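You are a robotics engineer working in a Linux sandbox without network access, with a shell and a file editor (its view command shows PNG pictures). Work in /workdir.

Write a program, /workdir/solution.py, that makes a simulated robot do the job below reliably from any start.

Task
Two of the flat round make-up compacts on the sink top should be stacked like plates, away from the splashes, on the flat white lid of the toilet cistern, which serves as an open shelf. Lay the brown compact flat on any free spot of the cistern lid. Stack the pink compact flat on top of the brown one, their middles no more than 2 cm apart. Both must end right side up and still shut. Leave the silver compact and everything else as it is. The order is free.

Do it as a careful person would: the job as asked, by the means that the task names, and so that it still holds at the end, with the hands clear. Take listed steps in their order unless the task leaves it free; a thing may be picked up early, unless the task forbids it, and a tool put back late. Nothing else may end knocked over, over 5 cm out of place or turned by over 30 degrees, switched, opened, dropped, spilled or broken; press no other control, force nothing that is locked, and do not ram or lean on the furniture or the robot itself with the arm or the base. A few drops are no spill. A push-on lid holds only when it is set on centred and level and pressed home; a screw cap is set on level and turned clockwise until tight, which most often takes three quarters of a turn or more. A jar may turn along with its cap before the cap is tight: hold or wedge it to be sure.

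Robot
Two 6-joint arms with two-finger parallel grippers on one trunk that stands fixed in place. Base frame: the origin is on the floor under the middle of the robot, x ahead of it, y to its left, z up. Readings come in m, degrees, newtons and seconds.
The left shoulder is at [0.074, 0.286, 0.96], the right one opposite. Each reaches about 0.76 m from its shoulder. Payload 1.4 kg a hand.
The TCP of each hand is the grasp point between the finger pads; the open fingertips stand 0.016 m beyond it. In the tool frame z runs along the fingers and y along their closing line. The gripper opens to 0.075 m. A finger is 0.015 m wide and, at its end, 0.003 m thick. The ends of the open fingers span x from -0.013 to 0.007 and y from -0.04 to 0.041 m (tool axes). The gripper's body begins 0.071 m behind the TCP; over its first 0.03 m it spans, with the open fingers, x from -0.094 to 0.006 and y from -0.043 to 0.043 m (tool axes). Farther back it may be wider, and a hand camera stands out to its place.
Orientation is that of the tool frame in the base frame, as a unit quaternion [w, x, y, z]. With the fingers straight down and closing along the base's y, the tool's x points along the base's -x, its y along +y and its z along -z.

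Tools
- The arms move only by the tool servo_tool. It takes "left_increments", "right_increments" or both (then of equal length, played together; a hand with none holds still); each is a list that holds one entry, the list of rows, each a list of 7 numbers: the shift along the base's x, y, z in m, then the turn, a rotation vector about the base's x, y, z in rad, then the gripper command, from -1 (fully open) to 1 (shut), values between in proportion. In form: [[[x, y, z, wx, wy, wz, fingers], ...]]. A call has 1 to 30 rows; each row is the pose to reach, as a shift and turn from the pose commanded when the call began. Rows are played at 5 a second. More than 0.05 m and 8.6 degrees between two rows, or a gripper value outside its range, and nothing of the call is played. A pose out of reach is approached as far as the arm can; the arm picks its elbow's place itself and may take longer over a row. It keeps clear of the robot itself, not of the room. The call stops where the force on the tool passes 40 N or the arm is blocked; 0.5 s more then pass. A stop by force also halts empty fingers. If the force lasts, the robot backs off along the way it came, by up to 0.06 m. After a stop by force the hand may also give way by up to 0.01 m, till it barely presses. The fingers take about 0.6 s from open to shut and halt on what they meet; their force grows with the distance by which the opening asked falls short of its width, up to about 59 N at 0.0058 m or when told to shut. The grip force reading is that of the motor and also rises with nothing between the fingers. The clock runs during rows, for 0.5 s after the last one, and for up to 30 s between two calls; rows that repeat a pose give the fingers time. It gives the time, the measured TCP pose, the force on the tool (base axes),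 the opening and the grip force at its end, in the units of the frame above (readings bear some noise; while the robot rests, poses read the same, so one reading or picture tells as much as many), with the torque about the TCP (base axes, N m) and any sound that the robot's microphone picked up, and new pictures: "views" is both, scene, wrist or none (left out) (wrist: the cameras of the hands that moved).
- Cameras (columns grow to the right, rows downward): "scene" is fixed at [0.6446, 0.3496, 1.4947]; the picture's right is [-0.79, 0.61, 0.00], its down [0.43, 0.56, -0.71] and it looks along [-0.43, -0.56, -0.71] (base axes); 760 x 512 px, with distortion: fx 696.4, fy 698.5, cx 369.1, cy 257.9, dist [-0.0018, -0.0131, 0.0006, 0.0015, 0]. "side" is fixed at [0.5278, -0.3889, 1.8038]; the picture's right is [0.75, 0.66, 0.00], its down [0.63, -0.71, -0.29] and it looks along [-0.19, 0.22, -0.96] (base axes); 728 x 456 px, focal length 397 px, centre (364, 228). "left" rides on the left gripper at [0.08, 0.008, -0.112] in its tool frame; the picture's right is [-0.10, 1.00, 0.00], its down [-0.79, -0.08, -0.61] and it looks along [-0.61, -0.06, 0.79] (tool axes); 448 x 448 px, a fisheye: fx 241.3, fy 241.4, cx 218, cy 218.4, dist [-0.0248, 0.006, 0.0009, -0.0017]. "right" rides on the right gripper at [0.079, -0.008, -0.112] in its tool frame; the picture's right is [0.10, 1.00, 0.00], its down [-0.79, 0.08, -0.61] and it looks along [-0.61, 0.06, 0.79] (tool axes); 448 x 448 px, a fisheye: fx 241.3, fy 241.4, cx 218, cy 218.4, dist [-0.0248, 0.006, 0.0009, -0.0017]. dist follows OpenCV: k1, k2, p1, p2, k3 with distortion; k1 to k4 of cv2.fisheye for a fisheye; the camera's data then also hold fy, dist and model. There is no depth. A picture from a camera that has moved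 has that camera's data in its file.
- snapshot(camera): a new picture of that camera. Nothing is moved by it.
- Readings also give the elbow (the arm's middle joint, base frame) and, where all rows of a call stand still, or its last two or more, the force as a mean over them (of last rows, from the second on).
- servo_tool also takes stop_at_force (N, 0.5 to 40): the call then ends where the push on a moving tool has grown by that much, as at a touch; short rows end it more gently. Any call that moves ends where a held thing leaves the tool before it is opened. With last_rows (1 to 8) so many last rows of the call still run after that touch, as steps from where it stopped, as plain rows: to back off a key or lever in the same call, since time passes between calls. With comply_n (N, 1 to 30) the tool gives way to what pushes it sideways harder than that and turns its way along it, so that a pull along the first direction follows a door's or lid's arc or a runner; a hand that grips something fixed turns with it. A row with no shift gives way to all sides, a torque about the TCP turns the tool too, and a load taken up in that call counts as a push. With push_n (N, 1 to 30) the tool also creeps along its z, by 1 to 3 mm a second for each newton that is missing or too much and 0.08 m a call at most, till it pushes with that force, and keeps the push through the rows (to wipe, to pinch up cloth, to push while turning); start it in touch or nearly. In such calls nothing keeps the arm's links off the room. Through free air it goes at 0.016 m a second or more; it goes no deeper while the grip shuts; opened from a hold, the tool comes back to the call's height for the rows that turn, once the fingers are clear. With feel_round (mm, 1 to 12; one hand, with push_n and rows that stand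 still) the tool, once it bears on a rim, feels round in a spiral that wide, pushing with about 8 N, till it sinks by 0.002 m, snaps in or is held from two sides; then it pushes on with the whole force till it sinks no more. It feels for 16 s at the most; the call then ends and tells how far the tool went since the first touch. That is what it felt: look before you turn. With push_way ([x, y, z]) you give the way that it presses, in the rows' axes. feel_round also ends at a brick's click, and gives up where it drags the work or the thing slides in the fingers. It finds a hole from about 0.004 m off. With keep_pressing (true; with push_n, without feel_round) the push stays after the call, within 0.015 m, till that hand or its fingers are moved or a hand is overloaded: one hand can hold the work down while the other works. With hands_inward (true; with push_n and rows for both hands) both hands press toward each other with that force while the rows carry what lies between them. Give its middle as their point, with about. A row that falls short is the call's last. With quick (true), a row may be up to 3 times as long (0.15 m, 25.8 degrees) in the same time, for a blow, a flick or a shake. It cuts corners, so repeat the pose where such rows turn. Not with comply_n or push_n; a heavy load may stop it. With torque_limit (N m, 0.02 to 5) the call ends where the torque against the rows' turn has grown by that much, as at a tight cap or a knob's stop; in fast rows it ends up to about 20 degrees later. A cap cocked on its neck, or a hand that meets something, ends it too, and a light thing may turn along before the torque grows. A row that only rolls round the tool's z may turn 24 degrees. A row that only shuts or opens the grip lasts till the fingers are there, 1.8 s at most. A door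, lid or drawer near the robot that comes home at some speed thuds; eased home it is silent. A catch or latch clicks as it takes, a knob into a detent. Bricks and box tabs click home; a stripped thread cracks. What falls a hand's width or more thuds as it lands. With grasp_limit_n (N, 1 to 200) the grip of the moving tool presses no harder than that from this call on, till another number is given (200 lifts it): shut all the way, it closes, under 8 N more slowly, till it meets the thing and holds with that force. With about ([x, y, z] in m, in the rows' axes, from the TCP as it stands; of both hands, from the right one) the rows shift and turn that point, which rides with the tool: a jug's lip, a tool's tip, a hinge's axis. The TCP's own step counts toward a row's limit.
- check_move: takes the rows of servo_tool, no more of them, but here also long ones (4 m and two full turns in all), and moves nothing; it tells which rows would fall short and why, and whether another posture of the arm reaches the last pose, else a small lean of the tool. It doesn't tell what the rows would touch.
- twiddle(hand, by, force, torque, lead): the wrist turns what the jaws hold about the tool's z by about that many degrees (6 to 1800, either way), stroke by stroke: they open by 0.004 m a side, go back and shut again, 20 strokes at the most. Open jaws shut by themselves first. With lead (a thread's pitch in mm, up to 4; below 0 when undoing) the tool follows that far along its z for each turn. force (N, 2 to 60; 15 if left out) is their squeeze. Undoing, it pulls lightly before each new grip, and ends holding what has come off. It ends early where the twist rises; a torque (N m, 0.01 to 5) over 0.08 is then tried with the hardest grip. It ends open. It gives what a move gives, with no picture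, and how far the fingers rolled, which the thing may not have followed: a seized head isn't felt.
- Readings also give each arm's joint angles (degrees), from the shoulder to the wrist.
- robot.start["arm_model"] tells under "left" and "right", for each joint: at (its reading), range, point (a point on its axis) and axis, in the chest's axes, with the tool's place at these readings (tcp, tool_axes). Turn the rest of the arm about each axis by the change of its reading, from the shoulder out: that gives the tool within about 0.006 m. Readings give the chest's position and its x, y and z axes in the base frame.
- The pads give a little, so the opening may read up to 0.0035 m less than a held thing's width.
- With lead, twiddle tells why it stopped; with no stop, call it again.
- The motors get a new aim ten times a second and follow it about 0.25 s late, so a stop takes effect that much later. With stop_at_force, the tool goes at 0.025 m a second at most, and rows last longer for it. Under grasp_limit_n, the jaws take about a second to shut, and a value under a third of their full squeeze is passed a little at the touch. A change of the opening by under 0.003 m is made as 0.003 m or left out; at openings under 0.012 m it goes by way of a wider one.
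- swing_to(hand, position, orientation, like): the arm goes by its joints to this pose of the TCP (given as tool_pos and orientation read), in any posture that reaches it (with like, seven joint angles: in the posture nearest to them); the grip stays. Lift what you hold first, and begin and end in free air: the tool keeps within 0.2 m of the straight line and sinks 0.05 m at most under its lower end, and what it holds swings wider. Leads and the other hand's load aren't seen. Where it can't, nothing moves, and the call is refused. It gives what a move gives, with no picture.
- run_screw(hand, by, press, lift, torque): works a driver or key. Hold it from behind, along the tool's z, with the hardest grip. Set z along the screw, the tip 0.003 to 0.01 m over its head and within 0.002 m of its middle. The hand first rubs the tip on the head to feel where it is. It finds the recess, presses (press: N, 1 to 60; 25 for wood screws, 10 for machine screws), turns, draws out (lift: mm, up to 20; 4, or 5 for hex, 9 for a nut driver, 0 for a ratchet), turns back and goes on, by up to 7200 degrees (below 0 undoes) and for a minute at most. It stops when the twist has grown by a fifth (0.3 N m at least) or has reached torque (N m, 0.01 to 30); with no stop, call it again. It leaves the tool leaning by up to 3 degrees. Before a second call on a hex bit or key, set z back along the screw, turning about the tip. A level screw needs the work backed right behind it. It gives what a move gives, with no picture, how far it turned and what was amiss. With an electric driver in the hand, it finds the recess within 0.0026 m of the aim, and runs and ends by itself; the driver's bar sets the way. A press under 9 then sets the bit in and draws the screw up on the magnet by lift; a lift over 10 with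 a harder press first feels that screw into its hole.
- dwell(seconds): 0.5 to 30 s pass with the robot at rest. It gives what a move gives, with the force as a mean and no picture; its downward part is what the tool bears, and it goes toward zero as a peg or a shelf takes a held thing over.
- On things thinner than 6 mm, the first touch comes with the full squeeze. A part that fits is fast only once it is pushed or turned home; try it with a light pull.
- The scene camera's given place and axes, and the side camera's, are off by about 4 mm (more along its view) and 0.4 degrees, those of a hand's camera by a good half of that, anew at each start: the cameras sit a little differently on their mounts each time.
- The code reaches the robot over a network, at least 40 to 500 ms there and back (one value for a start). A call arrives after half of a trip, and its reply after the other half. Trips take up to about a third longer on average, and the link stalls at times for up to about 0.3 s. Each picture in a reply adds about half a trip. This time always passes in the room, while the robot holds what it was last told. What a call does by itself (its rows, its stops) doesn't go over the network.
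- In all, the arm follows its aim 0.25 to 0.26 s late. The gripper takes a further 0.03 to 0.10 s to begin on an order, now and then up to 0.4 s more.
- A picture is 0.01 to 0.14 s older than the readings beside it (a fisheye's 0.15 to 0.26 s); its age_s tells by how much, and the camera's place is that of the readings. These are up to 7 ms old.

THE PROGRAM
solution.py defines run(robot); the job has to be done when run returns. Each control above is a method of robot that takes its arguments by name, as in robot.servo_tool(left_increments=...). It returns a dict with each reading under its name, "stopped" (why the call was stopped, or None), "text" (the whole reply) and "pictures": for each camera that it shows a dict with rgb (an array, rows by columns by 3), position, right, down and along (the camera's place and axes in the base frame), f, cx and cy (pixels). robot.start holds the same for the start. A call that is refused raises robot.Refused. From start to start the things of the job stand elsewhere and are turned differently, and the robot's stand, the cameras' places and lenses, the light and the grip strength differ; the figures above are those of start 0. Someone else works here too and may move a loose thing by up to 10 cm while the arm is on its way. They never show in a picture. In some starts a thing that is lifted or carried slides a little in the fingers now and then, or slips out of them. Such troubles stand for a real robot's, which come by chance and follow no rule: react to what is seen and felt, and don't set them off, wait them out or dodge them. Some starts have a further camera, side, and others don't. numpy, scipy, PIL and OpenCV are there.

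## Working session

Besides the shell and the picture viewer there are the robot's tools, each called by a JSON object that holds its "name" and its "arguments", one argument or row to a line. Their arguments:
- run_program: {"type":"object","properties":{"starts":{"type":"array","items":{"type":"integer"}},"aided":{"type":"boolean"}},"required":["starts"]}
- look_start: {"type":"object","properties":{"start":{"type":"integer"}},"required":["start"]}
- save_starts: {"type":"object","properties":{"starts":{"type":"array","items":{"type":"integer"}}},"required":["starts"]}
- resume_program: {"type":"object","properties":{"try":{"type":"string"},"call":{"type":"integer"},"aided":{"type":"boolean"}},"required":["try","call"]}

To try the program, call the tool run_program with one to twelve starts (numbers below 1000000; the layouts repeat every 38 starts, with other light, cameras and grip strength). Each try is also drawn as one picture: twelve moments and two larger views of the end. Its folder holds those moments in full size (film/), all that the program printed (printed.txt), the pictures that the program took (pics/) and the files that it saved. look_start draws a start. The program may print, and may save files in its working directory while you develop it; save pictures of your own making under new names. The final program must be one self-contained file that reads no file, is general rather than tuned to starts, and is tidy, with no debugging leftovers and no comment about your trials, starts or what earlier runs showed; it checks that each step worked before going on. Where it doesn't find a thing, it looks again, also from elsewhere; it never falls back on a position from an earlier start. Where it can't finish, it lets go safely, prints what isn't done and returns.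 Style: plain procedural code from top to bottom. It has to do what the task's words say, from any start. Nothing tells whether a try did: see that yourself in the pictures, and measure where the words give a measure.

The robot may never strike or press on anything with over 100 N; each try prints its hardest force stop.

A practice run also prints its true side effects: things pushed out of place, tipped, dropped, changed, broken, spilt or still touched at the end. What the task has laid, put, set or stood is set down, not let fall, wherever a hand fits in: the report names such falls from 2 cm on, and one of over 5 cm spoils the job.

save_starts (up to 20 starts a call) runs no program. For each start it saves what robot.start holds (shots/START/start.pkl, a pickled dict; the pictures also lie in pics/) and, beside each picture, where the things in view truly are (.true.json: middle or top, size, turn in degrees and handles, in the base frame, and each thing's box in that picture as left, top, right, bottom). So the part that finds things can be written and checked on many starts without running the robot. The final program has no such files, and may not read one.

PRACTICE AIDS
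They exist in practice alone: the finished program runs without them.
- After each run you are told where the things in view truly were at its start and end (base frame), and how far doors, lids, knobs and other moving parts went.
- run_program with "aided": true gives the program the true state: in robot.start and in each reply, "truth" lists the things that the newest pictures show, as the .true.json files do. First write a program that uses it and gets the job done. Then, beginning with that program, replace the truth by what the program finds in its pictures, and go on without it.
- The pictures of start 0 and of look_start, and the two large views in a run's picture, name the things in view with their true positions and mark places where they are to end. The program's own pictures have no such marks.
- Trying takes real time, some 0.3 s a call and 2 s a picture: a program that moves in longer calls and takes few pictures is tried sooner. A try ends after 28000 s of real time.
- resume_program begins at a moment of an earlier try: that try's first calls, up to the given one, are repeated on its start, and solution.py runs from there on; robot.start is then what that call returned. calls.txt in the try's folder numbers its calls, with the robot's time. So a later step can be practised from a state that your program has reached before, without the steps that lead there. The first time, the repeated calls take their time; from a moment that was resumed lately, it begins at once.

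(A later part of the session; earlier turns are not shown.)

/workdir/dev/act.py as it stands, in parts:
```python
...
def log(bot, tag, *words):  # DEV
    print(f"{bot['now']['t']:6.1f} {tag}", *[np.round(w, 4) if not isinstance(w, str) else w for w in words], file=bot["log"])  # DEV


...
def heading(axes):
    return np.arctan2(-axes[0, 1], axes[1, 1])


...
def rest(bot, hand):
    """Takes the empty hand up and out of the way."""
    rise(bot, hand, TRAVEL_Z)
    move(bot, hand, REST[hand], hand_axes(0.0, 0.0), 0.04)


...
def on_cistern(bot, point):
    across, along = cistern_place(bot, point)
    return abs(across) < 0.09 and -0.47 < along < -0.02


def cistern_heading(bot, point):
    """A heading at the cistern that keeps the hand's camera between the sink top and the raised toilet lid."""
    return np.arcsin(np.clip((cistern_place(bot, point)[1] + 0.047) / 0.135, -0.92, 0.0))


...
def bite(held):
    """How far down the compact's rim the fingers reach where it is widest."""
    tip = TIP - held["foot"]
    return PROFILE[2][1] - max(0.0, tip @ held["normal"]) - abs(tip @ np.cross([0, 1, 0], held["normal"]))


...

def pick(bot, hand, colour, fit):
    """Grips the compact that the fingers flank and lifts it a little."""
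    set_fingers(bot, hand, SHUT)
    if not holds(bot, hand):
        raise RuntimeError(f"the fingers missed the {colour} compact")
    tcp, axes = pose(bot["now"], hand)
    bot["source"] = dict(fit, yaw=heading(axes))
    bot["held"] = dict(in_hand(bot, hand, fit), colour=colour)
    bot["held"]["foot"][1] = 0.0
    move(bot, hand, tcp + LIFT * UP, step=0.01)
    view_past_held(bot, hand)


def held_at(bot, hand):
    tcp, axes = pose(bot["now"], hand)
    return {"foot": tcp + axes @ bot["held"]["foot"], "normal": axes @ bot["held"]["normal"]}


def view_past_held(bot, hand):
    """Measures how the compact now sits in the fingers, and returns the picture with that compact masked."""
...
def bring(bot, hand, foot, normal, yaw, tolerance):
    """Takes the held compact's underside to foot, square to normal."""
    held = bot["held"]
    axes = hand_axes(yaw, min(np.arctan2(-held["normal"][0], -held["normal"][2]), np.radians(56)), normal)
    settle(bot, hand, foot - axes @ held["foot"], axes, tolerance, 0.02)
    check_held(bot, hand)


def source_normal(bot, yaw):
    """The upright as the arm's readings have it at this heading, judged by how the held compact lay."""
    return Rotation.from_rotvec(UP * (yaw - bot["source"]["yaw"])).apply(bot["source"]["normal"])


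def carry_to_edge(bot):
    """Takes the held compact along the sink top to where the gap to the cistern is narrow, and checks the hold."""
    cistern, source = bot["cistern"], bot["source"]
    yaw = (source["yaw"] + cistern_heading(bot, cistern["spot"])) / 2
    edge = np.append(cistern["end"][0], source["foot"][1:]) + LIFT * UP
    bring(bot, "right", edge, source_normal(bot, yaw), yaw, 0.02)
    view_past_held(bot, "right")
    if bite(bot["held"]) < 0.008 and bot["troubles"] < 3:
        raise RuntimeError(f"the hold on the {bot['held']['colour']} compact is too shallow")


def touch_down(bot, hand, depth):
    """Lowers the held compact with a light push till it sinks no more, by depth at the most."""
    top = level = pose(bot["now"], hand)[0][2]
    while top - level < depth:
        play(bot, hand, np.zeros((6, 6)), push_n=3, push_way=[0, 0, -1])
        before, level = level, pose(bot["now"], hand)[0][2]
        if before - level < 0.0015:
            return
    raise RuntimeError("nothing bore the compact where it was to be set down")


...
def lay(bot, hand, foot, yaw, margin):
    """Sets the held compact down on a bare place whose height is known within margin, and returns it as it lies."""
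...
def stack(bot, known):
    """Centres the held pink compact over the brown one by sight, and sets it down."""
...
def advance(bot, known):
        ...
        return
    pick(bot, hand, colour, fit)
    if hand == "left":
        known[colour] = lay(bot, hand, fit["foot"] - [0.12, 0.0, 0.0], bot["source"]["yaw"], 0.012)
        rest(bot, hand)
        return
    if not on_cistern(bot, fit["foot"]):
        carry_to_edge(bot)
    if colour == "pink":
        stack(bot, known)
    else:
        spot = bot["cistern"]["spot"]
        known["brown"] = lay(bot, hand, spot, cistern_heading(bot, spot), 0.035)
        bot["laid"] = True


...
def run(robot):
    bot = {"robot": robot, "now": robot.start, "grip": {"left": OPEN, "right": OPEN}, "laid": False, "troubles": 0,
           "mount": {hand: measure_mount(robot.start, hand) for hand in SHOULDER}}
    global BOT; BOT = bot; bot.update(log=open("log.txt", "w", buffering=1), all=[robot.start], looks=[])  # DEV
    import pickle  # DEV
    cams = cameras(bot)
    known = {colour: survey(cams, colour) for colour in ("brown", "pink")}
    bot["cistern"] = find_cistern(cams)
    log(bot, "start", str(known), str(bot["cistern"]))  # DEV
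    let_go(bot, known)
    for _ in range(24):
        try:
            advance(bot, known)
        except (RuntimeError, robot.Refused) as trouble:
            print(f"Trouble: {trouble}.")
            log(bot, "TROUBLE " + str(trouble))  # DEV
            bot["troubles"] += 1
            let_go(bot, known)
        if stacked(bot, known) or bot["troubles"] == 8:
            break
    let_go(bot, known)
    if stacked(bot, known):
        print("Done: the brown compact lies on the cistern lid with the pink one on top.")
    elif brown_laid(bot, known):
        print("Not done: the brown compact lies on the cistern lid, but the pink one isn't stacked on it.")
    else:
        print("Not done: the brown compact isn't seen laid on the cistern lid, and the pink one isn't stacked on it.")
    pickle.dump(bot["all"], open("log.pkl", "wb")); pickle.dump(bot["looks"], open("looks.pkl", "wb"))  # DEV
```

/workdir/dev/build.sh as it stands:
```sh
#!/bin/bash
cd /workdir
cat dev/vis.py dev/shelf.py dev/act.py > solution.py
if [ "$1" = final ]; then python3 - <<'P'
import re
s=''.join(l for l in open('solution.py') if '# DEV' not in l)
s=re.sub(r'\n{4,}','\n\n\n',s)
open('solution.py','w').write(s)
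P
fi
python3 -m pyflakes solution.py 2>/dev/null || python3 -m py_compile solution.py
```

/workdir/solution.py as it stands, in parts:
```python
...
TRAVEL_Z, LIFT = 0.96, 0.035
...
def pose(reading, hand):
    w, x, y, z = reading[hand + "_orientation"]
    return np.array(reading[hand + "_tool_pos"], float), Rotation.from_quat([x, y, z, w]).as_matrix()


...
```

```bash
cd /workdir && dev/build.sh; python3 dev/u.py runs/012*; grep -E "held|TROUBLE|off 0.002" runs/012_start20/log.txt | cut -c1-90 | tail -32
```

```text
012_start17 Fmax 8 3.9 TROUBLE case 0 
   brown d[-89, -18, -2] 8.9 MOVED [-0.0892 -0.0183 -0.0019] 
   brown d[2, 3, 2] plan[35.0, 44.0] t129.0 o12.7 h12.2 h12.7 h12.0 
   pink d[98, 15, 3] 64.4 MOVED [0.0983 0.0153 0.0027] 
   pink d[-1, -3, 0] plan[25.0, 44.0] t87.0 o11.8 h13.7 h13.9 h13.4 S102 h13.1 S3 h13.2 S3 D4 F6
012_start19 Fmax 11 4.2 TROUBLE case 0 
   brown d[-109, -8, 15] 10.4 MOVED [-0.1094 -0.0078 0.015 ] 
   brown d[5, -1, 6] plan[35.0, 44.0] t93.0 o10.2 o12.3 h12.3 h15.1 h11.8 
   pink d[99, 12, 20] 82.6 MOVED [0.0988 0.0124 0.0199] 
   pink d[2, 3, -5] plan[40.0, 44.0] t174.0 o8.6 o14.2 h12.8 h13.9 h13.1 S99 h12.9 S8 h12.2 S0 D4 F4
012_start20 Fmax 11 4.0 TROUBLE case 0 
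   brown d[-105, -4, 5] 9.7 MOVED [-0.1049 -0.004 0.0048] 
   brown d[3, -2, -1] plan[20.0, 44.0] t63.0 o12.9 h12.2 h9.7 h5.5 
   pink d[88, 12, 7] 69.1 MOVED [0.0883 0.0119 0.0074] 
   pink d[4, -2, 0] plan[25.0, 44.0] t72.0 82.2 MOVED [-0.047 0.0334 0.0006] 
   pink d[2, 1, -2] plan[30.0, 44.0] t72.0 o11.8 h10.4 h8.0 113.8 TROUBLE the hold on the pink compact is too shallow h5.9 
   pink d[3, 1, -1] plan[30.0, 44.0] t75.0 o10.6 o13.9 h2.7 167.1 TROUBLE the right arm stopped: stopped in row 7 (right hand): the held 
   pink d[-6, 1, 2] plan[5.0, 44.0] t48.0 o12.8 h13.3 h6.7 202.2 TROUBLE the hold on the pink compact is too shallow h6.4 
   pink d[2, -2, -2] plan[10.0, 44.0] t54.0 o12.4 h-0.9 251.4 TROUBLE the right arm stopped: stopped in row 7 (right hand): the held 
   pink d[-8, -1, -1] plan[-15.0, 44.0] t30.0 o10.6 o13.0 h13.2 h13.6 h9.2 S100 h9.1 S5 h9.7 S2 D6 F6
012_start21 Fmax 10 5.1 TROUBLE case 0 
   brown d[-96, 0, 4] 10.5 MOVED [-0.0961 0.0001 0.0036] 
   brown d[3, 3, 4] plan[40.0, 44.0] t0.0 23.1 MOVED [0.0297 0.0364 0.0015] 
   brown d[1, 1, -1] plan[40.0, 44.0] t177.0 o12.6 h12.4 h11.3 h10.0 
   pink d[98, 19, 13] 83.2 MOVED [0.0977 0.0186 0.0134] 
   pink d[1, -1, -1] plan[20.0, 44.0] t78.0 o12.2 h12.7 h13.6 h13.2 S100 h12.7 S5 h13.2 S3 D3 F3
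   4.0 TROUBLE case 0
  28.4 off 0.002 [ 1.2 -0.1  1. ] tips [2.5 2.4] bite 12.9
  34.3 held [ 8.1 -0.3 19.1] [44.3  0. ] bite 12.2
  38.4 held [ 9.3  1.1 11.7] [40.1 -2.2] bite 9.7
  47.0 held [13.  -0.3 23.3] [44.   0.3] bite 5.5
 103.9 off 0.002 [3.1 2.6 0.6] tips [1.9 2.1] bite 11.8
 109.6 held [ 9.6 -0.3 15.6] [44.4  0.1] bite 10.4
 113.8 held [11.3  0.1 16.9] [41.4  0. ] bite 8.0
 113.8 TROUBLE the hold on the pink compact is too shallow
 120.5 held [12.7 -0.2 18.7] [40.   0.5] bite 5.9
 152.4 off 0.002 [ 3.5 -2.6  1.3] tips [2.8 2.6] bite 10.6
 157.9 off 0.002 [ 1.8 -2.5 -0.2] tips [1.3 1.1] bite 13.9
 163.5 held [14.6 -0.4 24.4] [41.3  0.5] bite 2.7
 167.1   [89] right [0.4238 0.0099 0.9145] F [-0.3 -1.8  0.3] w 0.0 44.1 stopped in row 7 
 167.1 TROUBLE the right arm stopped: stopped in row 7 (right hand): the held thing left t
 192.8 off 0.002 [ 0.   1.3 -0.2] tips [1.1 1.5] bite 12.8
 198.4 held [ 6.2 -0.7 18.3] [43.4  0.3] bite 13.3
 202.2 held [12.2  0.1 23. ] [44.6  0.2] bite 6.7
 202.2 TROUBLE the hold on the pink compact is too shallow
 208.3 held [12.  -0.4 23.3] [44.5  0.4] bite 6.4
 242.8 off 0.002 [-0.2  0.1  0.1] tips [1.4 1.7] bite 12.4
 248.6 held [16.3  0.3 28.7] [43.5 -1.1] bite -0.9
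 251.4   [138] right [0.3958 0.0131 0.9244] F [-1.2 -3.8 -1. ] w 0.0206 0.1 stopped in row
 251.4 TROUBLE the right arm stopped: stopped in row 7 (right hand): the held thing left t
 276.5 off 0.002 [-2.  -0.8  0.1] tips [1.8 1.4] bite 10.6
 279.2 off 0.002 [0.6 1.  0.3] tips [1.7 1.7] bite 13.0
 285.1 held [ 6.4  0.  18.4] [43.8 -0.1] bite 13.2
 288.4 held [ 7.3 -0.5 17.8] [43.8 -0. ] bite 13.6
 295.8 held [ 9.4 -0.  21.3] [44.5 -0.1] bite 9.2
 299.5 held [ 9.4 -0.2 21.3] [44.7  0. ] bite 9.1
 302.4 held [ 9.5 -0.2 20.9] [44.8  0. ] bite 9.7
```

View /workdir/runs/012_start20/film.png

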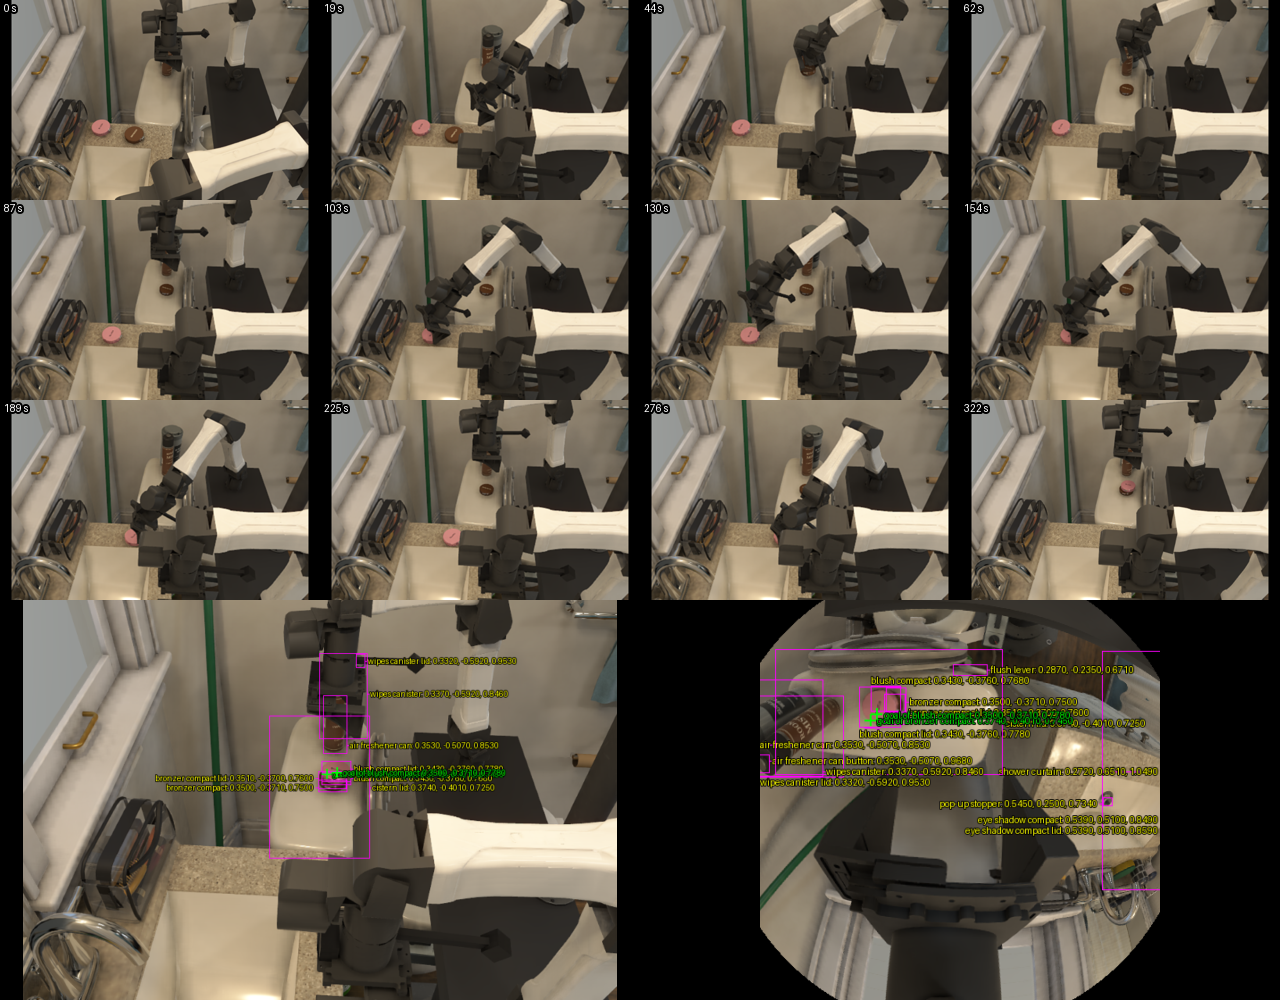

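```bash
cd /workdir && python3 - <<'P'
s=open('dev/act.py').read()
old=s[s.index('def carry_to_edge'):s.index('def touch_down')]
s=s.replace(old,'''def shallow(bot):
    """Whether the compact hangs so low in the fingers that it is worth a new grip."""
    return bite(bot["held"]) < 0.009 and bot["regrips"] < 7


def carry_to_edge(bot):
    """Takes the held compact along the sink top to where the gap to the cistern is narrow, and looks at the hold."""
    source, (x, y) = bot["source"], bot["cistern"]["end"]
    yaw = (source["yaw"] + cistern_heading(bot, bot["cistern"]["spot"])) / 2
    edge = np.array([min(x, source["foot"][0]), y + 0.14, source["foot"][2] + LIFT])
    bring(bot, "right", edge, source_normal(bot, yaw), yaw, 0.02)
    view_past_held(bot, "right")


''')
old=s[s.index('    pick(bot, hand, colour, fit)\n    if hand == "left"'):s.index('    if colour == "pink":\n        stack(bot, known)')]
s=s.replace(old,'''    pick(bot, hand, colour, fit)
    if hand == "right" and not on_cistern(bot, fit["foot"]) and not shallow(bot):
        carry_to_edge(bot)
    if shallow(bot):
        bot["regrips"] += 1
        log(bot, "TROUBLE regrip")  # DEV
        below = np.append(held_at(bot, hand)["foot"][:2], fit["foot"][2])
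        known[colour] = lay(bot, hand, below, heading(pose(bot["now"], hand)[1]), 0.02)
        rest(bot, hand)
    elif hand == "left":
        # The right arm can't reach this one, so the left one sets it down nearer.
        known[colour] = lay(bot, hand, fit["foot"] - [0.12, 0.0, 0.0], bot["source"]["yaw"], 0.012)
        rest(bot, hand)
''').replace('    if colour == "pink":\n        stack(bot, known)','    elif colour == "pink":\n        stack(bot, known)')
s=s.replace('"laid": False, "troubles": 0,','"laid": False, "regrips": 0,')
s=s.replace('''    for _ in range(24):
''','''    troubles = 0
    for _ in range(32):
''').replace('bot["troubles"] += 1','troubles += 1').replace('bot["troubles"] == 8','troubles == 8')
open('dev/act.py','w').write(s)
P
dev/build.sh; sed -n '/^def advance/,/^def clear_hand/p' solution.py
```

```text
def advance(bot, known):
    """Makes the next move of the job, and notes in known where it leaves the compacts."""
    bot["cistern"] = bot["cistern"] or search(bot, find_cistern)
    if bot["cistern"] is None:
        raise RuntimeError("no free spot on the cistern lid was found")
    colour = "pink" if brown_laid(bot, known) else "brown"
    fit, known[colour] = known[colour], None
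    if fit is None:
        known[colour] = search(bot, lambda cams: survey(cams, colour))
        if known[colour] is None:
            raise RuntimeError(f"the {colour} compact wasn't found")
        return
    hand = better_hand(bot, fit)
    log(bot, "advance " + colour, fit["foot"], hand, [plan_grasp(bot, h, fit)[2] for h in SHOULDER])  # DEV
    fit, flanked = close_in(bot, hand, colour, fit)
    if not flanked:
        known[colour] = fit
        rest(bot, hand)
        return
    pick(bot, hand, colour, fit)
    if hand == "right" and not on_cistern(bot, fit["foot"]) and not shallow(bot):
        carry_to_edge(bot)
    if shallow(bot):
        bot["regrips"] += 1
        log(bot, "TROUBLE regrip")  # DEV
        below = np.append(held_at(bot, hand)["foot"][:2], fit["foot"][2])
        known[colour] = lay(bot, hand, below, heading(pose(bot["now"], hand)[1]), 0.02)
        rest(bot, hand)
    elif hand == "left":
        # The right arm can't reach this one, so the left one sets it down nearer.
        known[colour] = lay(bot, hand, fit["foot"] - [0.12, 0.0, 0.0], bot["source"]["yaw"], 0.012)
        rest(bot, hand)
    elif colour == "pink":
        stack(bot, known)
    else:
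        spot = bot["cistern"]["spot"]
        known["brown"] = lay(bot, hand, spot, cistern_heading(bot, spot), 0.035)
        bot["laid"] = True


def clear_hand(bot, hand, known):
```

{"name": "run_program", "arguments": {
  "starts": [20,23,24,25,26]
}}

```text
start 20: the program ran to its end; ended at 221 s after 124 calls; force stops 0; side effects: none; picture: runs/013_start20/film.png
truly, at the start (base frame, m): bronzer compact middle [0.463, -0.008, 0.849], turned -115.0 degrees; cistern lid top [0.374, -0.401, 0.745], turned -94.0 degrees; blush compact middle [0.591, -0.034, 0.849], turned -107.0 degrees; shower curtain middle [0.272, 0.651, 1.049], its own corners [[-0.031, 0.652, 0.171], [0.605, 0.637, 0.171], [0.58, 0.677, 1.93], [0.0, 0.717, 1.93]], 3% lying open; air freshener can button middle [0.353, -0.507, 0.968], slid to -0.0 (shut 0.0, open 0.004); eye shadow compact lid middle [0.539, 0.51, 0.859], turned to -0.0 degrees (shut 0.0, open 115.0); air freshener can middle [0.353, -0.507, 0.853], turned -135.0 degrees; eye shadow compact middle [0.539, 0.51, 0.849], turned -90.0 degrees; bronzer compact lid middle [0.463, -0.008, 0.859], turned to -0.0 degrees (shut 0.0, open 115.0); cistern lid middle [0.374, -0.401, 0.725], turned -94.0 degrees; flush lever middle [0.287, -0.235, 0.671], turned to -0.0 degrees (shut 0.0, open 28.0); wipes canister lid middle [0.332, -0.592, 0.953], turned to -0.0 degrees (shut 0.0, open 120.0); wipes canister middle [0.337, -0.592, 0.846], turned -120.0 degrees; blush compact lid middle [0.591, -0.034, 0.859], turned to -0.0 degrees (shut 0.0, open 115.0); shower liner middle [0.237, 0.774, 1.089], its own corners [[-0.109, 0.784, 0.252], [0.523, 0.82, 0.25], [0.55, 0.777, 1.93], [-0.07, 0.733, 1.93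]], 4% lying open; pop-up stopper middle [0.545, 0.25, 0.734], slid to 0.0 (shut 0.0, open 0.012)
truly, at the end (base frame, m): bronzer compact middle [0.388, -0.278, 0.749], turned -163.0 degrees; cistern lid top [0.374, -0.401, 0.745], turned -94.0 degrees; blush compact middle [0.39, -0.28, 0.767], turned -160.0 degrees; blush compact lid middle [0.39, -0.279, 0.777], turned to -0.0 degrees (shut 0.0, open 115.0); air freshener can button middle [0.353, -0.507, 0.968], slid to -0.0 (shut 0.0, open 0.004); bronzer compact lid middle [0.388, -0.278, 0.759], turned to -0.0 degrees (shut 0.0, open 115.0); air freshener can middle [0.353, -0.507, 0.853], turned -135.0 degrees; shower curtain middle [0.272, 0.651, 1.049], its own corners [[-0.031, 0.652, 0.171], [0.605, 0.637, 0.171], [0.58, 0.677, 1.93], [0.0, 0.717, 1.93]], 3% lying open; cistern lid middle [0.374, -0.401, 0.725], turned -94.0 degrees; flush lever middle [0.287, -0.235, 0.671], turned to -0.0 degrees (shut 0.0, open 28.0); wipes canister lid middle [0.332, -0.592, 0.953], turned to -0.0 degrees (shut 0.0, open 120.0); eye shadow compact lid middle [0.539, 0.51, 0.859], turned to -0.0 degrees (shut 0.0, open 115.0); eye shadow compact middle [0.539, 0.51, 0.849], turned -90.0 degrees; pop-up stopper middle [0.545, 0.25, 0.734], slid to 0.0 (shut 0.0, open 0.012); wipes canister middle [0.337, -0.592, 0.846], turned -120.0 degrees
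truly, parts that move: air freshener can button slides from 0 (shut) to 4 (open) mm: -0 at the start, -0 to -0 on the way, -0 at the end; eye shadow compact lid turns from 0 (shut) to 115 (open) degrees: -0 at the start, -0 to -0 on the way, -0 at the end; bronzer compact lid turns from 0 (shut) to 115 (open) degrees: -0 at the start, -0 to -0 on the way, -0 at the end; flush lever turns from 0 (shut) to 28 (open) degrees: -0 at the start, -0 to -0 on the way, -0 at the end; wipes canister lid turns from 0 (shut) to 120 (open) degrees: -0 at the start, -0 to -0 on the way, -0 at the end; blush compact lid turns from 0 (shut) to 115 (open) degrees: -0 at the start, -0 to -0 on the way, -0 at the end; pop-up stopper slides from 0 (shut) to 12 (open) mm: 0 at the start, 0 to 0 on the way, 0 at the end; toilet lid turns from 0 (shut) to 98 (open) degrees: 97.5 at the start, 97.5 to 97.5 on the way, 97.5 at the end
Trouble: the right arm stopped: stopped in row 7 (right hand): the held thing left the tool; the commanded pose is now the measured one.
Trouble: the right arm stopped: stopped in row 7 (right hand): the held thing left the tool; the commanded pose is now the measured one.
Trouble: the right arm stopped: stopped in row 4 (right hand): the held thing left the tool; the commanded pose is now the measured one.
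Done: the brown compact lies on the cistern lid with the pink one on top.

start 23: the program ran to its end; ended at 201 s after 105 calls; force stops 0; side effects: none; picture: runs/013_start23/film.png
truly, at the start (base frame, m): bronzer compact middle [0.443, -0.067, 0.849], turned 87.0 degrees; cistern lid top [0.424, -0.451, 0.745], turned -94.0 degrees; blush compact middle [0.662, -0.081, 0.849], turned -158.0 degrees; bronzer compact lid middle [0.443, -0.067, 0.859], turned to -0.0 degrees (shut 0.0, open 115.0); air freshener can button middle [0.403, -0.557, 0.968], slid to -0.0 (shut 0.0, open 0.004); air freshener can middle [0.403, -0.557, 0.853], turned -135.0 degrees; flush lever middle [0.337, -0.285, 0.671], turned to -0.0 degrees (shut 0.0, open 28.0); cistern lid middle [0.424, -0.451, 0.725], turned -94.0 degrees; wipes canister lid middle [0.382, -0.642, 0.953], turned to -0.0 degrees (shut 0.0, open 120.0); wipes canister middle [0.387, -0.642, 0.846], turned -120.0 degrees; toilet lid middle [0.288, -0.453, 0.627], turned to 97.5 degrees (shut 0.0, open 98.0); toilet seat middle [0.269, -0.452, 0.626], turned to 97.0 degrees (shut 0.0, open 97.0); blush compact lid middle [0.662, -0.081, 0.859], turned to -0.0 degrees (shut 0.0, open 115.0)
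truly, at the end (base frame, m): bronzer compact middle [0.444, -0.346, 0.749], turned 15.0 degrees; cistern lid top [0.424, -0.451, 0.745], turned -94.0 degrees; blush compact middle [0.447, -0.347, 0.767], turned -170.0 degrees; blush compact lid middle [0.447, -0.346, 0.777], turned to -0.0 degrees (shut 0.0, open 115.0); shower curtain middle [0.322, 0.601, 1.049], its own corners [[0.019, 0.602, 0.171], [0.655, 0.587, 0.171], [0.63, 0.627, 1.93], [0.05, 0.667, 1.93]], 3% lying open; eye shadow compact lid middle [0.484, 0.46, 0.859], turned to -0.0 degrees (shut 0.0, open 115.0); eye shadow compact middle [0.484, 0.46, 0.849], turned -90.0 degrees; bronzer compact lid middle [0.445, -0.346, 0.759], turned to -0.0 degrees (shut 0.0, open 115.0); air freshener can button middle [0.403, -0.557, 0.968], slid to -0.0 (shut 0.0, open 0.004); flush lever middle [0.337, -0.285, 0.671], turned to -0.0 degrees (shut 0.0, open 28.0); air freshener can middle [0.403, -0.557, 0.853], turned -135.0 degrees; cistern lid middle [0.424, -0.451, 0.725], turned -94.0 degrees; wipes canister lid middle [0.382, -0.642, 0.953], turned to -0.0 degrees (shut 0.0, open 120.0); pop-up stopper middle [0.595, 0.2, 0.734], slid to 0.0 (shut 0.0, open 0.012)
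truly, parts that move: bronzer compact lid turns from 0 (shut) to 115 (open) degrees: -0 at the start, -0 to -0 on the way, -0 at the end; air freshener can button slides from 0 (shut) to 4 (open) mm: -0 at the start, -0 to -0 on the way, -0 at the end; flush lever turns from 0 (shut) to 28 (open) degrees: -0 at the start, -0 to -0 on the way, -0 at the end; wipes canister lid turns from 0 (shut) to 120 (open) degrees: -0 at the start, -0 to -0 on the way, -0 at the end; toilet lid turns from 0 (shut) to 98 (open) degrees: 97.5 at the start, 97.5 to 97.5 on the way, 97.5 at the end; toilet seat turns from 0 (shut) to 97 (open) degrees: 97 at the start, 97 to 97 on the way, 97 at the end; blush compact lid turns from 0 (shut) to 115 (open) degrees: -0 at the start, -0 to -0 on the way, -0 at the end; eye shadow compact lid turns from 0 (shut) to 115 (open) degrees: -0 at the start, -0 to -0 on the way, -0 at the end
Trouble: the right arm stopped: stopped in row 8 (right hand): the held thing left the tool; the commanded pose is now the measured one.
Done: the brown compact lies on the cistern lid with the pink one on top.

start 24: the program ran to its end; ended at 114 s after 62 calls; force stops 0; side effects: none; picture: runs/013_start24/film.png
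truly, at the start (base frame, m): bronzer compact middle [0.354, -0.015, 0.849], turned -77.0 degrees; cistern lid top [0.374, -0.451, 0.745], turned -94.0 degrees; blush compact middle [0.571, -0.051, 0.849], turned 84.0 degrees; air freshener can button middle [0.353, -0.557, 0.968], slid to -0.0 (shut 0.0, open 0.004); eye shadow compact lid middle [0.516, 0.46, 0.859], turned to -0.0 degrees (shut 0.0, open 115.0); shower curtain middle [0.272, 0.602, 1.049], its own corners [[-0.031, 0.602, 0.171], [0.605, 0.587, 0.171], [0.58, 0.627, 1.93], [0.0, 0.667, 1.93]], 3% lying open; eye shadow compact middle [0.516, 0.46, 0.849], turned -90.0 degrees; air freshener can middle [0.353, -0.557, 0.853], turned -135.0 degrees; bronzer compact lid middle [0.354, -0.015, 0.859], turned to -0.0 degrees (shut 0.0, open 115.0); flush lever middle [0.287, -0.285, 0.671], turned to -0.0 degrees (shut 0.0, open 28.0); cistern lid middle [0.374, -0.451, 0.725], turned -94.0 degrees; wipes canister lid middle [0.332, -0.642, 0.953], turned to -0.0 degrees (shut 0.0, open 120.0); pop-up stopper middle [0.545, 0.2, 0.734], slid to 0.0 (shut 0.0, open 0.012); wipes canister middle [0.338, -0.642, 0.846], turned -120.0 degrees; blush compact lid middle [0.571, -0.051, 0.859], turned to -0.0 degrees (shut 0.0, open 115.0); soap dispenser pump middle [0.706, 0.412, 1.002], slid to -0.0 (shut 0.0, open 0.014)
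truly, at the end (base frame, m): bronzer compact middle [0.383, -0.328, 0.749], turned -135.0 degrees; cistern lid top [0.374, -0.451, 0.745], turned -94.0 degrees; blush compact middle [0.386, -0.329, 0.767], turned 26.0 degrees; blush compact lid middle [0.387, -0.329, 0.777], turned to -0.0 degrees (shut 0.0, open 115.0); bronzer compact lid middle [0.383, -0.328, 0.759], turned to -0.0 degrees (shut 0.0, open 115.0); shower curtain middle [0.272, 0.602, 1.049], its own corners [[-0.031, 0.602, 0.171], [0.605, 0.587, 0.171], [0.58, 0.627, 1.93], [0.0, 0.667, 1.93]], 3% lying open; air freshener can button middle [0.353, -0.557, 0.968], slid to -0.0 (shut 0.0, open 0.004); eye shadow compact lid middle [0.516, 0.46, 0.859], turned to -0.0 degrees (shut 0.0, open 115.0); eye shadow compact middle [0.516, 0.46, 0.849], turned -90.0 degrees; flush lever middle [0.287, -0.285, 0.671], turned to -0.0 degrees (shut 0.0, open 28.0); air freshener can middle [0.353, -0.557, 0.853], turned -135.0 degrees; cistern lid middle [0.374, -0.451, 0.725], turned -94.0 degrees; pop-up stopper middle [0.545, 0.2, 0.734], slid to 0.0 (shut 0.0, open 0.012); wipes canister lid middle [0.332, -0.642, 0.953], turned to -0.0 degrees (shut 0.0, open 120.0); shower liner middle [0.237, 0.724, 1.089], its own corners [[-0.109, 0.734, 0.252], [0.522, 0.77, 0.25], [0.55, 0.727, 1.93], [-0.07, 0.683, 1.93]], 4% lying open; clear toiletry case lid middle [0.695, -0.026, 0.967], turned to -0.0 degrees (shut 0.0, open 95.0)
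truly, parts that move: air freshener can button slides from 0 (shut) to 4 (open) mm: -0 at the start, -0 to -0 on the way, -0 at the end; eye shadow compact lid turns from 0 (shut) to 115 (open) degrees: -0 at the start, -0 to -0 on the way, -0 at the end; bronzer compact lid turns from 0 (shut) to 115 (open) degrees: -0 at the start, -0 to -0 on the way, -0 at the end; flush lever turns from 0 (shut) to 28 (open) degrees: -0 at the start, -0 to -0 on the way, -0 at the end; wipes canister lid turns from 0 (shut) to 120 (open) degrees: -0 at the start, -0 to -0 on the way, -0 at the end; pop-up stopper slides from 0 (shut) to 12 (open) mm: 0 at the start, 0 to 0 on the way, 0 at the end; blush compact lid turns from 0 (shut) to 115 (open) degrees: -0 at the start, -0 to -0 on the way, -0 at the end; soap dispenser pump slides from 0 (shut) to 14 (open) mm: -0 at the start, -0 to -0 on the way, -0 at the end
Done: the brown compact lies on the cistern lid with the pink one on top.

start 25: the program ran to its end; ended at 160 s after 87 calls; force stops 0; side effects: none; picture: runs/013_start25/film.png
truly, at the start (base frame, m): bronzer compact middle [0.41, -0.033, 0.849], turned 174.0 degrees; cistern lid top [0.424, -0.401, 0.745], turned -94.0 degrees; blush compact middle [0.524, -0.031, 0.849], turned -47.0 degrees; air freshener can button middle [0.403, -0.507, 0.968], slid to -0.0 (shut 0.0, open 0.004); bronzer compact lid middle [0.41, -0.033, 0.859], turned to -0.0 degrees (shut 0.0, open 115.0); air freshener can middle [0.403, -0.507, 0.853], turned -135.0 degrees; eye shadow compact lid middle [0.48, 0.51, 0.859], turned to -0.0 degrees (shut 0.0, open 115.0); eye shadow compact middle [0.48, 0.51, 0.849], turned -90.0 degrees; wipes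 canister lid middle [0.382, -0.592, 0.953], turned to -0.0 degrees (shut 0.0, open 120.0); cistern lid middle [0.424, -0.401, 0.725], turned -94.0 degrees; flush lever middle [0.337, -0.235, 0.671], turned to -0.0 degrees (shut 0.0, open 28.0); shower curtain middle [0.322, 0.651, 1.049], its own corners [[0.019, 0.652, 0.171], [0.655, 0.637, 0.171], [0.63, 0.677, 1.93], [0.05, 0.717, 1.93]], 3% lying open; blush compact lid middle [0.524, -0.031, 0.859], turned to -0.0 degrees (shut 0.0, open 115.0); wipes canister middle [0.387, -0.592, 0.846], turned -120.0 degrees; pop-up stopper middle [0.595, 0.25, 0.734], slid to 0.0 (shut 0.0, open 0.012); toilet lid middle [0.288, -0.403, 0.627], turned to 97.5 degrees (shut 0.0, open 98.0)
truly, at the end (base frame, m): bronzer compact middle [0.447, -0.27, 0.749], turned 106.0 degrees; cistern lid top [0.424, -0.401, 0.745], turned -94.0 degrees; blush compact middle [0.448, -0.271, 0.767], turned -106.0 degrees; blush compact lid middle [0.448, -0.271, 0.776], turned to -0.0 degrees (shut 0.0, open 115.0); air freshener can button middle [0.403, -0.507, 0.968], slid to -0.0 (shut 0.0, open 0.004); bronzer compact lid middle [0.448, -0.27, 0.758], turned to -0.0 degrees (shut 0.0, open 115.0); eye shadow compact lid middle [0.48, 0.51, 0.859], turned to -0.0 degrees (shut 0.0, open 115.0); eye shadow compact middle [0.48, 0.51, 0.849], turned -90.0 degrees; air freshener can middle [0.403, -0.507, 0.853], turned -135.0 degrees; shower curtain middle [0.322, 0.651, 1.049], its own corners [[0.019, 0.652, 0.171], [0.655, 0.637, 0.171], [0.63, 0.677, 1.93], [0.05, 0.717, 1.93]], 3% lying open; flush lever middle [0.337, -0.235, 0.671], turned to -0.0 degrees (shut 0.0, open 28.0); cistern lid middle [0.424, -0.401, 0.725], turned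 -94.0 degrees; wipes canister lid middle [0.382, -0.592, 0.953], turned to -0.0 degrees (shut 0.0, open 120.0); wipes canister middle [0.387, -0.592, 0.846], turned -120.0 degrees; pop-up stopper middle [0.595, 0.25, 0.734], slid to 0.0 (shut 0.0, open 0.012)
truly, parts that move: air freshener can button slides from 0 (shut) to 4 (open) mm: -0 at the start, -0 to -0 on the way, -0 at the end; bronzer compact lid turns from 0 (shut) to 115 (open) degrees: -0 at the start, -0 to -0 on the way, -0 at the end; eye shadow compact lid turns from 0 (shut) to 115 (open) degrees: -0 at the start, -0 to -0 on the way, -0 at the end; wipes canister lid turns from 0 (shut) to 120 (open) degrees: -0 at the start, -0 to -0 on the way, -0 at the end; flush lever turns from 0 (shut) to 28 (open) degrees: -0 at the start, -0 to -0 on the way, -0 at the end; blush compact lid turns from 0 (shut) to 115 (open) degrees: -0 at the start, -0 to -0 on the way, -0 at the end; pop-up stopper slides from 0 (shut) to 12 (open) mm: 0 at the start, 0 to 0 on the way, 0 at the end; toilet lid turns from 0 (shut) to 98 (open) degrees: 97.5 at the start, 97.5 to 97.5 on the way, 97.5 at the end
Trouble: the right arm stopped: stopped in row 5 (right hand): the held thing left the tool; the commanded pose is now the measured one.
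Done: the brown compact lies on the cistern lid with the pink one on top.

start 26: the program ran to its end; ended at 144 s after 99 calls; force stops 1, the hardest at 44 N; side effects: air freshener tipped; air freshener on the floor; compact4 on the floor; air freshener was pushed out of place; compact4 was dropped, not set down; air freshener was dropped, not set down; picture: runs/013_start26/film.png
truly, at the start (base frame, m): bronzer compact middle [0.413, 0.016, 0.849], turned 12.0 degrees; cistern lid top [0.424, -0.401, 0.745], turned -94.0 degrees; blush compact middle [0.624, -0.033, 0.849], turned -28.0 degrees; shower curtain middle [0.322, 0.651, 1.049], its own corners [[0.019, 0.652, 0.171], [0.655, 0.637, 0.171], [0.63, 0.677, 1.93], [0.05, 0.717, 1.93]], 3% lying open; air freshener can button middle [0.403, -0.507, 0.968], slid to -0.0 (shut 0.0, open 0.004); eye shadow compact lid middle [0.554, 0.51, 0.859], turned to -0.0 degrees (shut 0.0, open 115.0); air freshener can middle [0.403, -0.507, 0.853], turned -135.0 degrees; bronzer compact lid middle [0.413, 0.015, 0.859], turned to -0.0 degrees (shut 0.0, open 115.0); eye shadow compact middle [0.554, 0.51, 0.849], turned -90.0 degrees; flush lever middle [0.337, -0.235, 0.671], turned to -0.0 degrees (shut 0.0, open 28.0); cistern lid middle [0.424, -0.401, 0.725], turned -94.0 degrees; wipes canister lid middle [0.382, -0.592, 0.953], turned to -0.0 degrees (shut 0.0, open 120.0); shower liner middle [0.287, 0.774, 1.089], its own corners [[-0.059, 0.784, 0.252], [0.573, 0.82, 0.25], [0.6, 0.777, 1.93], [-0.02, 0.733, 1.93]], 4% lying open; wipes canister middle [0.387, -0.592, 0.846], turned -120.0 degrees; blush compact lid middle [0.624, -0.034, 0.859], turned to -0.0 degrees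 (shut 0.0, open 115.0); toilet lid middle [0.288, -0.403, 0.627], turned to 97.5 degrees (shut 0.0, open 98.0)
truly, at the end (base frame, m): bronzer compact middle [0.429, -0.104, 0.005], turned -109.0 degrees; cistern lid top [0.424, -0.401, 0.745], turned -94.0 degrees; blush compact middle [0.624, -0.033, 0.849], turned -28.0 degrees; shower curtain middle [0.322, 0.651, 1.049], its own corners [[0.019, 0.652, 0.171], [0.655, 0.637, 0.171], [0.63, 0.677, 1.93], [0.05, 0.717, 1.93]], 3% lying open; wipes canister lid middle [0.383, -0.596, 0.953], turned to -0.0 degrees (shut 0.0, open 120.0); cistern lid middle [0.424, -0.401, 0.725], turned -94.0 degrees; flush lever middle [0.337, -0.235, 0.671], turned to -0.0 degrees (shut 0.0, open 28.0); eye shadow compact lid middle [0.554, 0.51, 0.859], turned to -0.0 degrees (shut 0.0, open 115.0); eye shadow compact middle [0.554, 0.51, 0.849], turned -90.0 degrees; wipes canister middle [0.389, -0.596, 0.846], turned -123.0 degrees; blush compact lid middle [0.624, -0.034, 0.859], turned to -0.0 degrees (shut 0.0, open 115.0); pop-up stopper middle [0.595, 0.25, 0.734], slid to 0.0 (shut 0.0, open 0.012); toilet lid middle [0.288, -0.403, 0.627], turned to 97.5 degrees (shut 0.0, open 98.0); toilet seat middle [0.269, -0.402, 0.626], turned to 97.0 degrees (shut 0.0, open 97.0)
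truly, parts that move: air freshener can button slides from 0 (shut) to 4 (open) mm: -0 at the start, -0 to -0 on the way, -0 at the end; eye shadow compact lid turns from 0 (shut) to 115 (open) degrees: -0 at the start, -0 to -0 on the way, -0 at the end; bronzer compact lid turns from 0 (shut) to 115 (open) degrees: -0 at the start, -0 to -0 on the way, -0 at the end; flush lever turns from 0 (shut) to 28 (open) degrees: -0 at the start, -0 to -0 on the way, -0 at the end; wipes canister lid turns from 0 (shut) to 120 (open) degrees: -0 at the start, -0 to -0 on the way, -0 at the end; blush compact lid turns from 0 (shut) to 115 (open) degrees: -0 at the start, -0 to -0 on the way, -0 at the end; toilet lid turns from 0 (shut) to 98 (open) degrees: 97.5 at the start, 97.3 to 97.5 on the way, 97.5 at the end; toilet seat turns from 0 (shut) to 97 (open) degrees: 97 at the start, 97 to 97 on the way, 97 at the end
Trouble: the right arm stopped: stopped in row 5 (right hand): the held thing left the tool; the commanded pose is now the measured one.
Trouble: the right arm stopped: stopped in row 2 (right hand): the force on the tool passed its limit at 44 N (the readings are from after the stop); the commanded pose is now the measured one.
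Trouble: the brown compact wasn't found.
Trouble: the brown compact wasn't found.
Trouble: the brown compact wasn't found.
Trouble: the brown compact wasn't found.
Trouble: the brown compact wasn't found.
Trouble: the brown compact wasn't found.
Not done: the brown compact isn't seen laid on the cistern lid, and the pink one isn't stacked on it.
```

```bash
cd /workdir && python3 dev/u.py runs/013*; sed -n '/off 0.002/,/wasn/p' runs/013_start26/log.txt | cut -c1-125 | head -50; for s in 20 23 25; do echo $s; grep -B4 "TROUBLE the right" runs/013_start$s/log.txt | grep -E "\[[0-9]+\] right|held " | cut -c1-100; done
```

```text
013_start20 Fmax 9 
   brown d[-5, 15, 5] plan[20.0, 44.0] t63.0 o11.6 h13.0 30.9 TROUBLE the right arm stopped: stopped in row 7 (right hand): the held 
   brown d[-4, 0, -2] plan[0.0, 44.0] t45.0 o13.5 h14.0 h13.4 h9.7 
   pink d[-7, 14, 7] plan[25.0, 44.0] t72.0 o13.3 h12.1 115.7 TROUBLE the right arm stopped: stopped in row 7 (right hand): the held 
   pink d[-5, 3, 4] plan[15.0, 44.0] t57.0 o11.4 o13.0 h11.7 154.8 TROUBLE the right arm stopped: stopped in row 4 (right hand): the held 
   pink d[-5, 2, 4] plan[5.0, 44.0] t51.0 o13.5 h12.8 h12.8 h8.9 S3 h9.7 S1 D2 F1
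013_start23 Fmax 8 
   brown d[10, -12, 6] plan[30.0, 44.0] t90.0 o13.6 h2.5 27.2 TROUBLE regrip h2.4 
   brown d[2, 1, -3] plan[30.0, 44.0] t90.0 o12.7 h12.7 77.0 TROUBLE the right arm stopped: stopped in row 8 (right hand): the held 
   brown d[3, 5, -8] plan[15.0, 44.0] t60.0 o14.3 h13.7 h14.1 h13.7 
   pink d[-3, 5, -4] plan[-20.0, 54.0] t21.0 o9.0 o14.2 h11.3 h9.5 h10.0 S3 h11.2 S2 D2 F2
013_start24 Fmax 9 
   brown d[9, 34, 25] plan[40.0, 44.0] t102.0 12.7 MOVED [ 0.0298 -0.0631 -0.0087] 
   brown d[8, 2, 8] plan[35.0, 44.0] t111.0 o13.4 h12.9 h12.3 h13.4 
   pink d[13, 21, 25] plan[30.0, 44.0] t84.0 o11.7 h13.2 h12.8 h12.3 S4 h12.9 S4 D2 F7
013_start25 Fmax 8 
   brown d[-5, 2, 16] plan[40.0, 44.0] t174.0 o11.1 o13.3 30.1 TROUBLE the right arm stopped: stopped in row 5 (right hand): the held 
   brown d[3, 7, 3] plan[40.0, 44.0] t174.0 o11.2 o14.7 h11.0 h12.3 h10.5 
   pink d[4, 6, 13] plan[30.0, 44.0] t132.0 o10.9 o11.1 o13.3 h11.3 h12.1 h10.9 S3 h12.1 S4 D1 F1
013_start26 Fmax 27 
   brown d[9, 8, -1] plan[40.0, 44.0] t12.0 o10.3 o13.9 h11.8 h12.2 32.3 TROUBLE the right arm stopped: stopped in row 5 (right hand): the held 
   brown 52.8 TROUBLE the right arm stopped: stopped in row 2 (right hand): the force 70.6 TROUBLE the brown compact wasn't found 84.3 TROUBLE the brown compact wasn't found 98.2 TROUBLE the brown compact wasn't found 112.1 TROUBLE the brown compact wasn't found 125.9 TROUBLE the brown compact wasn't found 139.8 TROUBLE the brown compact wasn't found
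  18.8 off 0.002 [3.3 0.  1.9] tips [3.3 3.3] bite 10.3
  20.0   [14] right [0.4122 0.0168 0.8639] F [0.6 0.9 1.6] w 0.0749 0.1 
  21.2   [15] right [0.4109 0.0151 0.8621] F [-1.2 -1.6  1.6] w 0.0749 0.1 
  21.9   [16] right [0.411  0.015  0.8621] F [-0.8 -0.6  1.2] w 0.0749 0.0 
  21.9 look brown [0.416  0.0207 0.8444] [ 0.3 -0.2] q 0.85 text 12.0 8
  21.9 off 0.002 [ 1.3 -1.   0.1] tips [1.5 1.5] bite 13.9
  24.4   [17] right [0.4106 0.0157 0.8622] F [-0.5 -1.5  1. ] w 0.0716 53.5 
  26.1   [18] right [0.4004 0.0064 0.8768] F [ 0.2 -0.1 -2.8] w 0.0716 53.2 
  26.9   [19] right [0.4005 0.0064 0.8769] F [ 1.   0.8 -2.7] w 0.0716 52.8 
  26.9 look brown [0.4057 0.0126 0.8581] [2.7 2. ] q 0.9 text 12.0 2
  26.9 held [ 6.2  1.4 19.4] [43.9  0. ] bite 11.8
  29.4   [20] right [ 0.4076 -0.0213  0.9004] F [ 0.2 -1.  -1.9] w 0.069 52.9 
  30.1   [21] right [ 0.4076 -0.0212  0.9005] F [-0.1 -0.7 -2.8] w 0.069 53.1 
  30.1 look brown [ 0.4133 -0.0203  0.8826] [-1.5 -0.6] q 0.85 text 156.0 4
  30.1 held [ 8.3  0.4 16.9] [42.6 -0.4] bite 12.2
  32.3   [22] right [ 0.4182 -0.1082  0.9051] F [-1.  -0.7 -0.3] w 0.0 36.9 stopped in row 5 (right hand): the held thing lef
  32.3 TROUBLE the right arm stopped: stopped in row 5 (right hand): the held thing left the tool; the commanded pose is now 
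  33.1   [23] left [0.2741 0.3069 1.033 ] F [1.8 1.3 0.4] w 0.0749 0.2 
  34.6   [24] right [ 0.4177 -0.1087  0.9396] F [-0.5 -0.2 -2.6] w 0.0 37.2 
  37.0   [25] right [ 0.4174 -0.1086  0.9398] F [-0.3  1.1 -1.7] w 0.0749 0.1 
  38.4   [26] right [ 0.4173 -0.1088  0.9595] F [-0.9 -0.6 -2.8] w 0.0749 0.1 
  40.5   [27] right [ 0.3152 -0.2145  1.0407] F [-1.3  1.  -2.1] w 0.0749 0.0 
  41.9   [28] right [ 0.4065 -0.1162  1.0314] F [-6.5 -3.6 -3.5] w 0.0749 0.1 
  42.7   [29] right [ 0.4066 -0.1162  1.0314] F [-4.7 -3.5 -3.4] w 0.0749 0.0 
  44.9   [30] right [ 0.3598 -0.2179  1.0374] F [3.4 0.6 1.5] w 0.0749 0.0 
  45.7   [31] right [ 0.3598 -0.2179  1.0374] F [4.2 1.6 2.7] w 0.0749 0.1 
  45.7 advance brown [ 0.4465 -0.5837  0.6847] right [0.2621 0.    ]
  49.5   [32] right [ 0.398  -0.507   0.9645] F [-1.2  1.1  1.1] w 0.0749 0.0 
  51.9   [33] right [ 0.3984 -0.5067  0.8035] F [-4.8  4.1 25.9] w 0.0749 0.0 
  52.8   [34] right [ 0.3998 -0.5039  0.8068] F [-0.9  1.4  9. ] w 0.0749 0.0 stopped in row 2 (right hand): the force on the
  52.8 TROUBLE the right arm stopped: stopped in row 2 (right hand): the force on the tool passed its limit at 44 N (the read
  53.6   [35] left [0.2737 0.3058 1.033 ] F [2.2 0.4 1.2] w 0.0749 0.1 
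  56.1   [36] right [ 0.3994 -0.5036  0.9445] F [ 0.3  0.9 -2.1] w 0.0749 0.1 
  59.3   [37] right [ 0.313  -0.2371  1.0412] F [-2.7 -1.5 -2.6] w 0.0749 0.1 
  60.9   [38] right [ 0.4057 -0.1188  1.0309] F [-5.2 -3.2 -4.5] w 0.0749 0.0 
  61.6   [39] right [ 0.4057 -0.1187  1.0309] F [-4.2 -3.5 -2.7] w 0.0749 0.0 
  63.6   [40] right [ 0.3604 -0.2173  1.0373] F [3.1 0.8 3. ] w 0.0749 0.0 
  64.4   [41] right [ 0.3604 -0.2173  1.0373] F [4.3 0.9 2.7] w 0.0749 0.0 
  66.3   [42] right [ 0.4244 -0.0945  1.0133] F [-4.8 -2.6 -2.5] w 0.0749 0.0 
  67.0   [43] right [ 0.4244 -0.0945  1.0133] F [-4.1 -2.6 -1.8] w 0.0749 0.0 
  69.8   [44] right [ 0.3336 -0.3294  1.0572] F [1.5 0.8 0.7] w 0.0749 0.1 
  70.6   [45] right [ 0.3336 -0.3294  1.0572] F [ 1.6 -0.5  0.6] w 0.0749 0.1 
  70.6 TROUBLE the brown compact wasn't found
20
  28.1   [16] right [ 0.4843 -0.0142  0.8864] F [ 0.   0.1 -2.1] w 0.0676 44.8 
  28.1 held [ 7.8  0.1 17.7] [44.1 -0.6] bite 13.0
  30.9   [17] right [ 0.3868 -0.017   0.9085] F [-2.2 -4.2  0.2] w 0.0277 0.1 stopped in row 7 (righ
  30.9 TROUBLE the right arm stopped: stopped in row 7 (right hand): the held thing left the tool; t
 112.5   [63] right [ 0.5785 -0.0344  0.8776] F [-0.1 -0.5 -2.2] w 0.0672 44.5 
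 112.5 held [ 8.4 -0.6 15.2] [44.7  0.2] bite 12.1
 115.7   [64] right [ 0.4635 -0.0255  0.907 ] F [-3.2 -2.8 -1.7] w 0.004 0.1 stopped in row 7 (right
 115.7 TROUBLE the right arm stopped: stopped in row 7 (right hand): the held thing left the tool; t
 151.9   [86] right [ 0.5056 -0.031   0.8868] F [-0.1  1.  -2.8] w 0.0676 44.9 
 151.9 held [ 8.7 -0.2 17.5] [43.9 -0.2] bite 11.7
 154.8   [87] right [ 0.4493 -0.0228  0.9054] F [ 0.6 -1.   0.6] w 0.0 7.4 stopped in row 4 (right h
 154.8 TROUBLE the right arm stopped: stopped in row 4 (right hand): the held thing left the tool; t
23
  73.8   [40] right [ 0.4397 -0.0704  0.8818] F [ 0.   0.  -2.9] w 0.0691 47.6 
  73.8 held [ 8.   0.4 16.2] [44.2 -0. ] bite 12.7
  77.0   [41] right [ 0.446  -0.09    0.9005] F [ 2.9  0.3 -0.4] w 0.031 0.2 stopped in row 8 (right
  77.0 TROUBLE the right arm stopped: stopped in row 8 (right hand): the held thing left the tool; t
25
  27.9   [16] right [ 0.4028 -0.0316  0.8733] F [2.8 1.3 0.9] w 0.0669 44.0 
  30.1   [17] right [ 0.4002 -0.0341  0.9026] F [-3.6 -3.2 -1.5] w 0.0271 0.0 stopped in row 5 (righ
  30.1 TROUBLE the right arm stopped: stopped in row 5 (right hand): the held thing left the tool; t
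```

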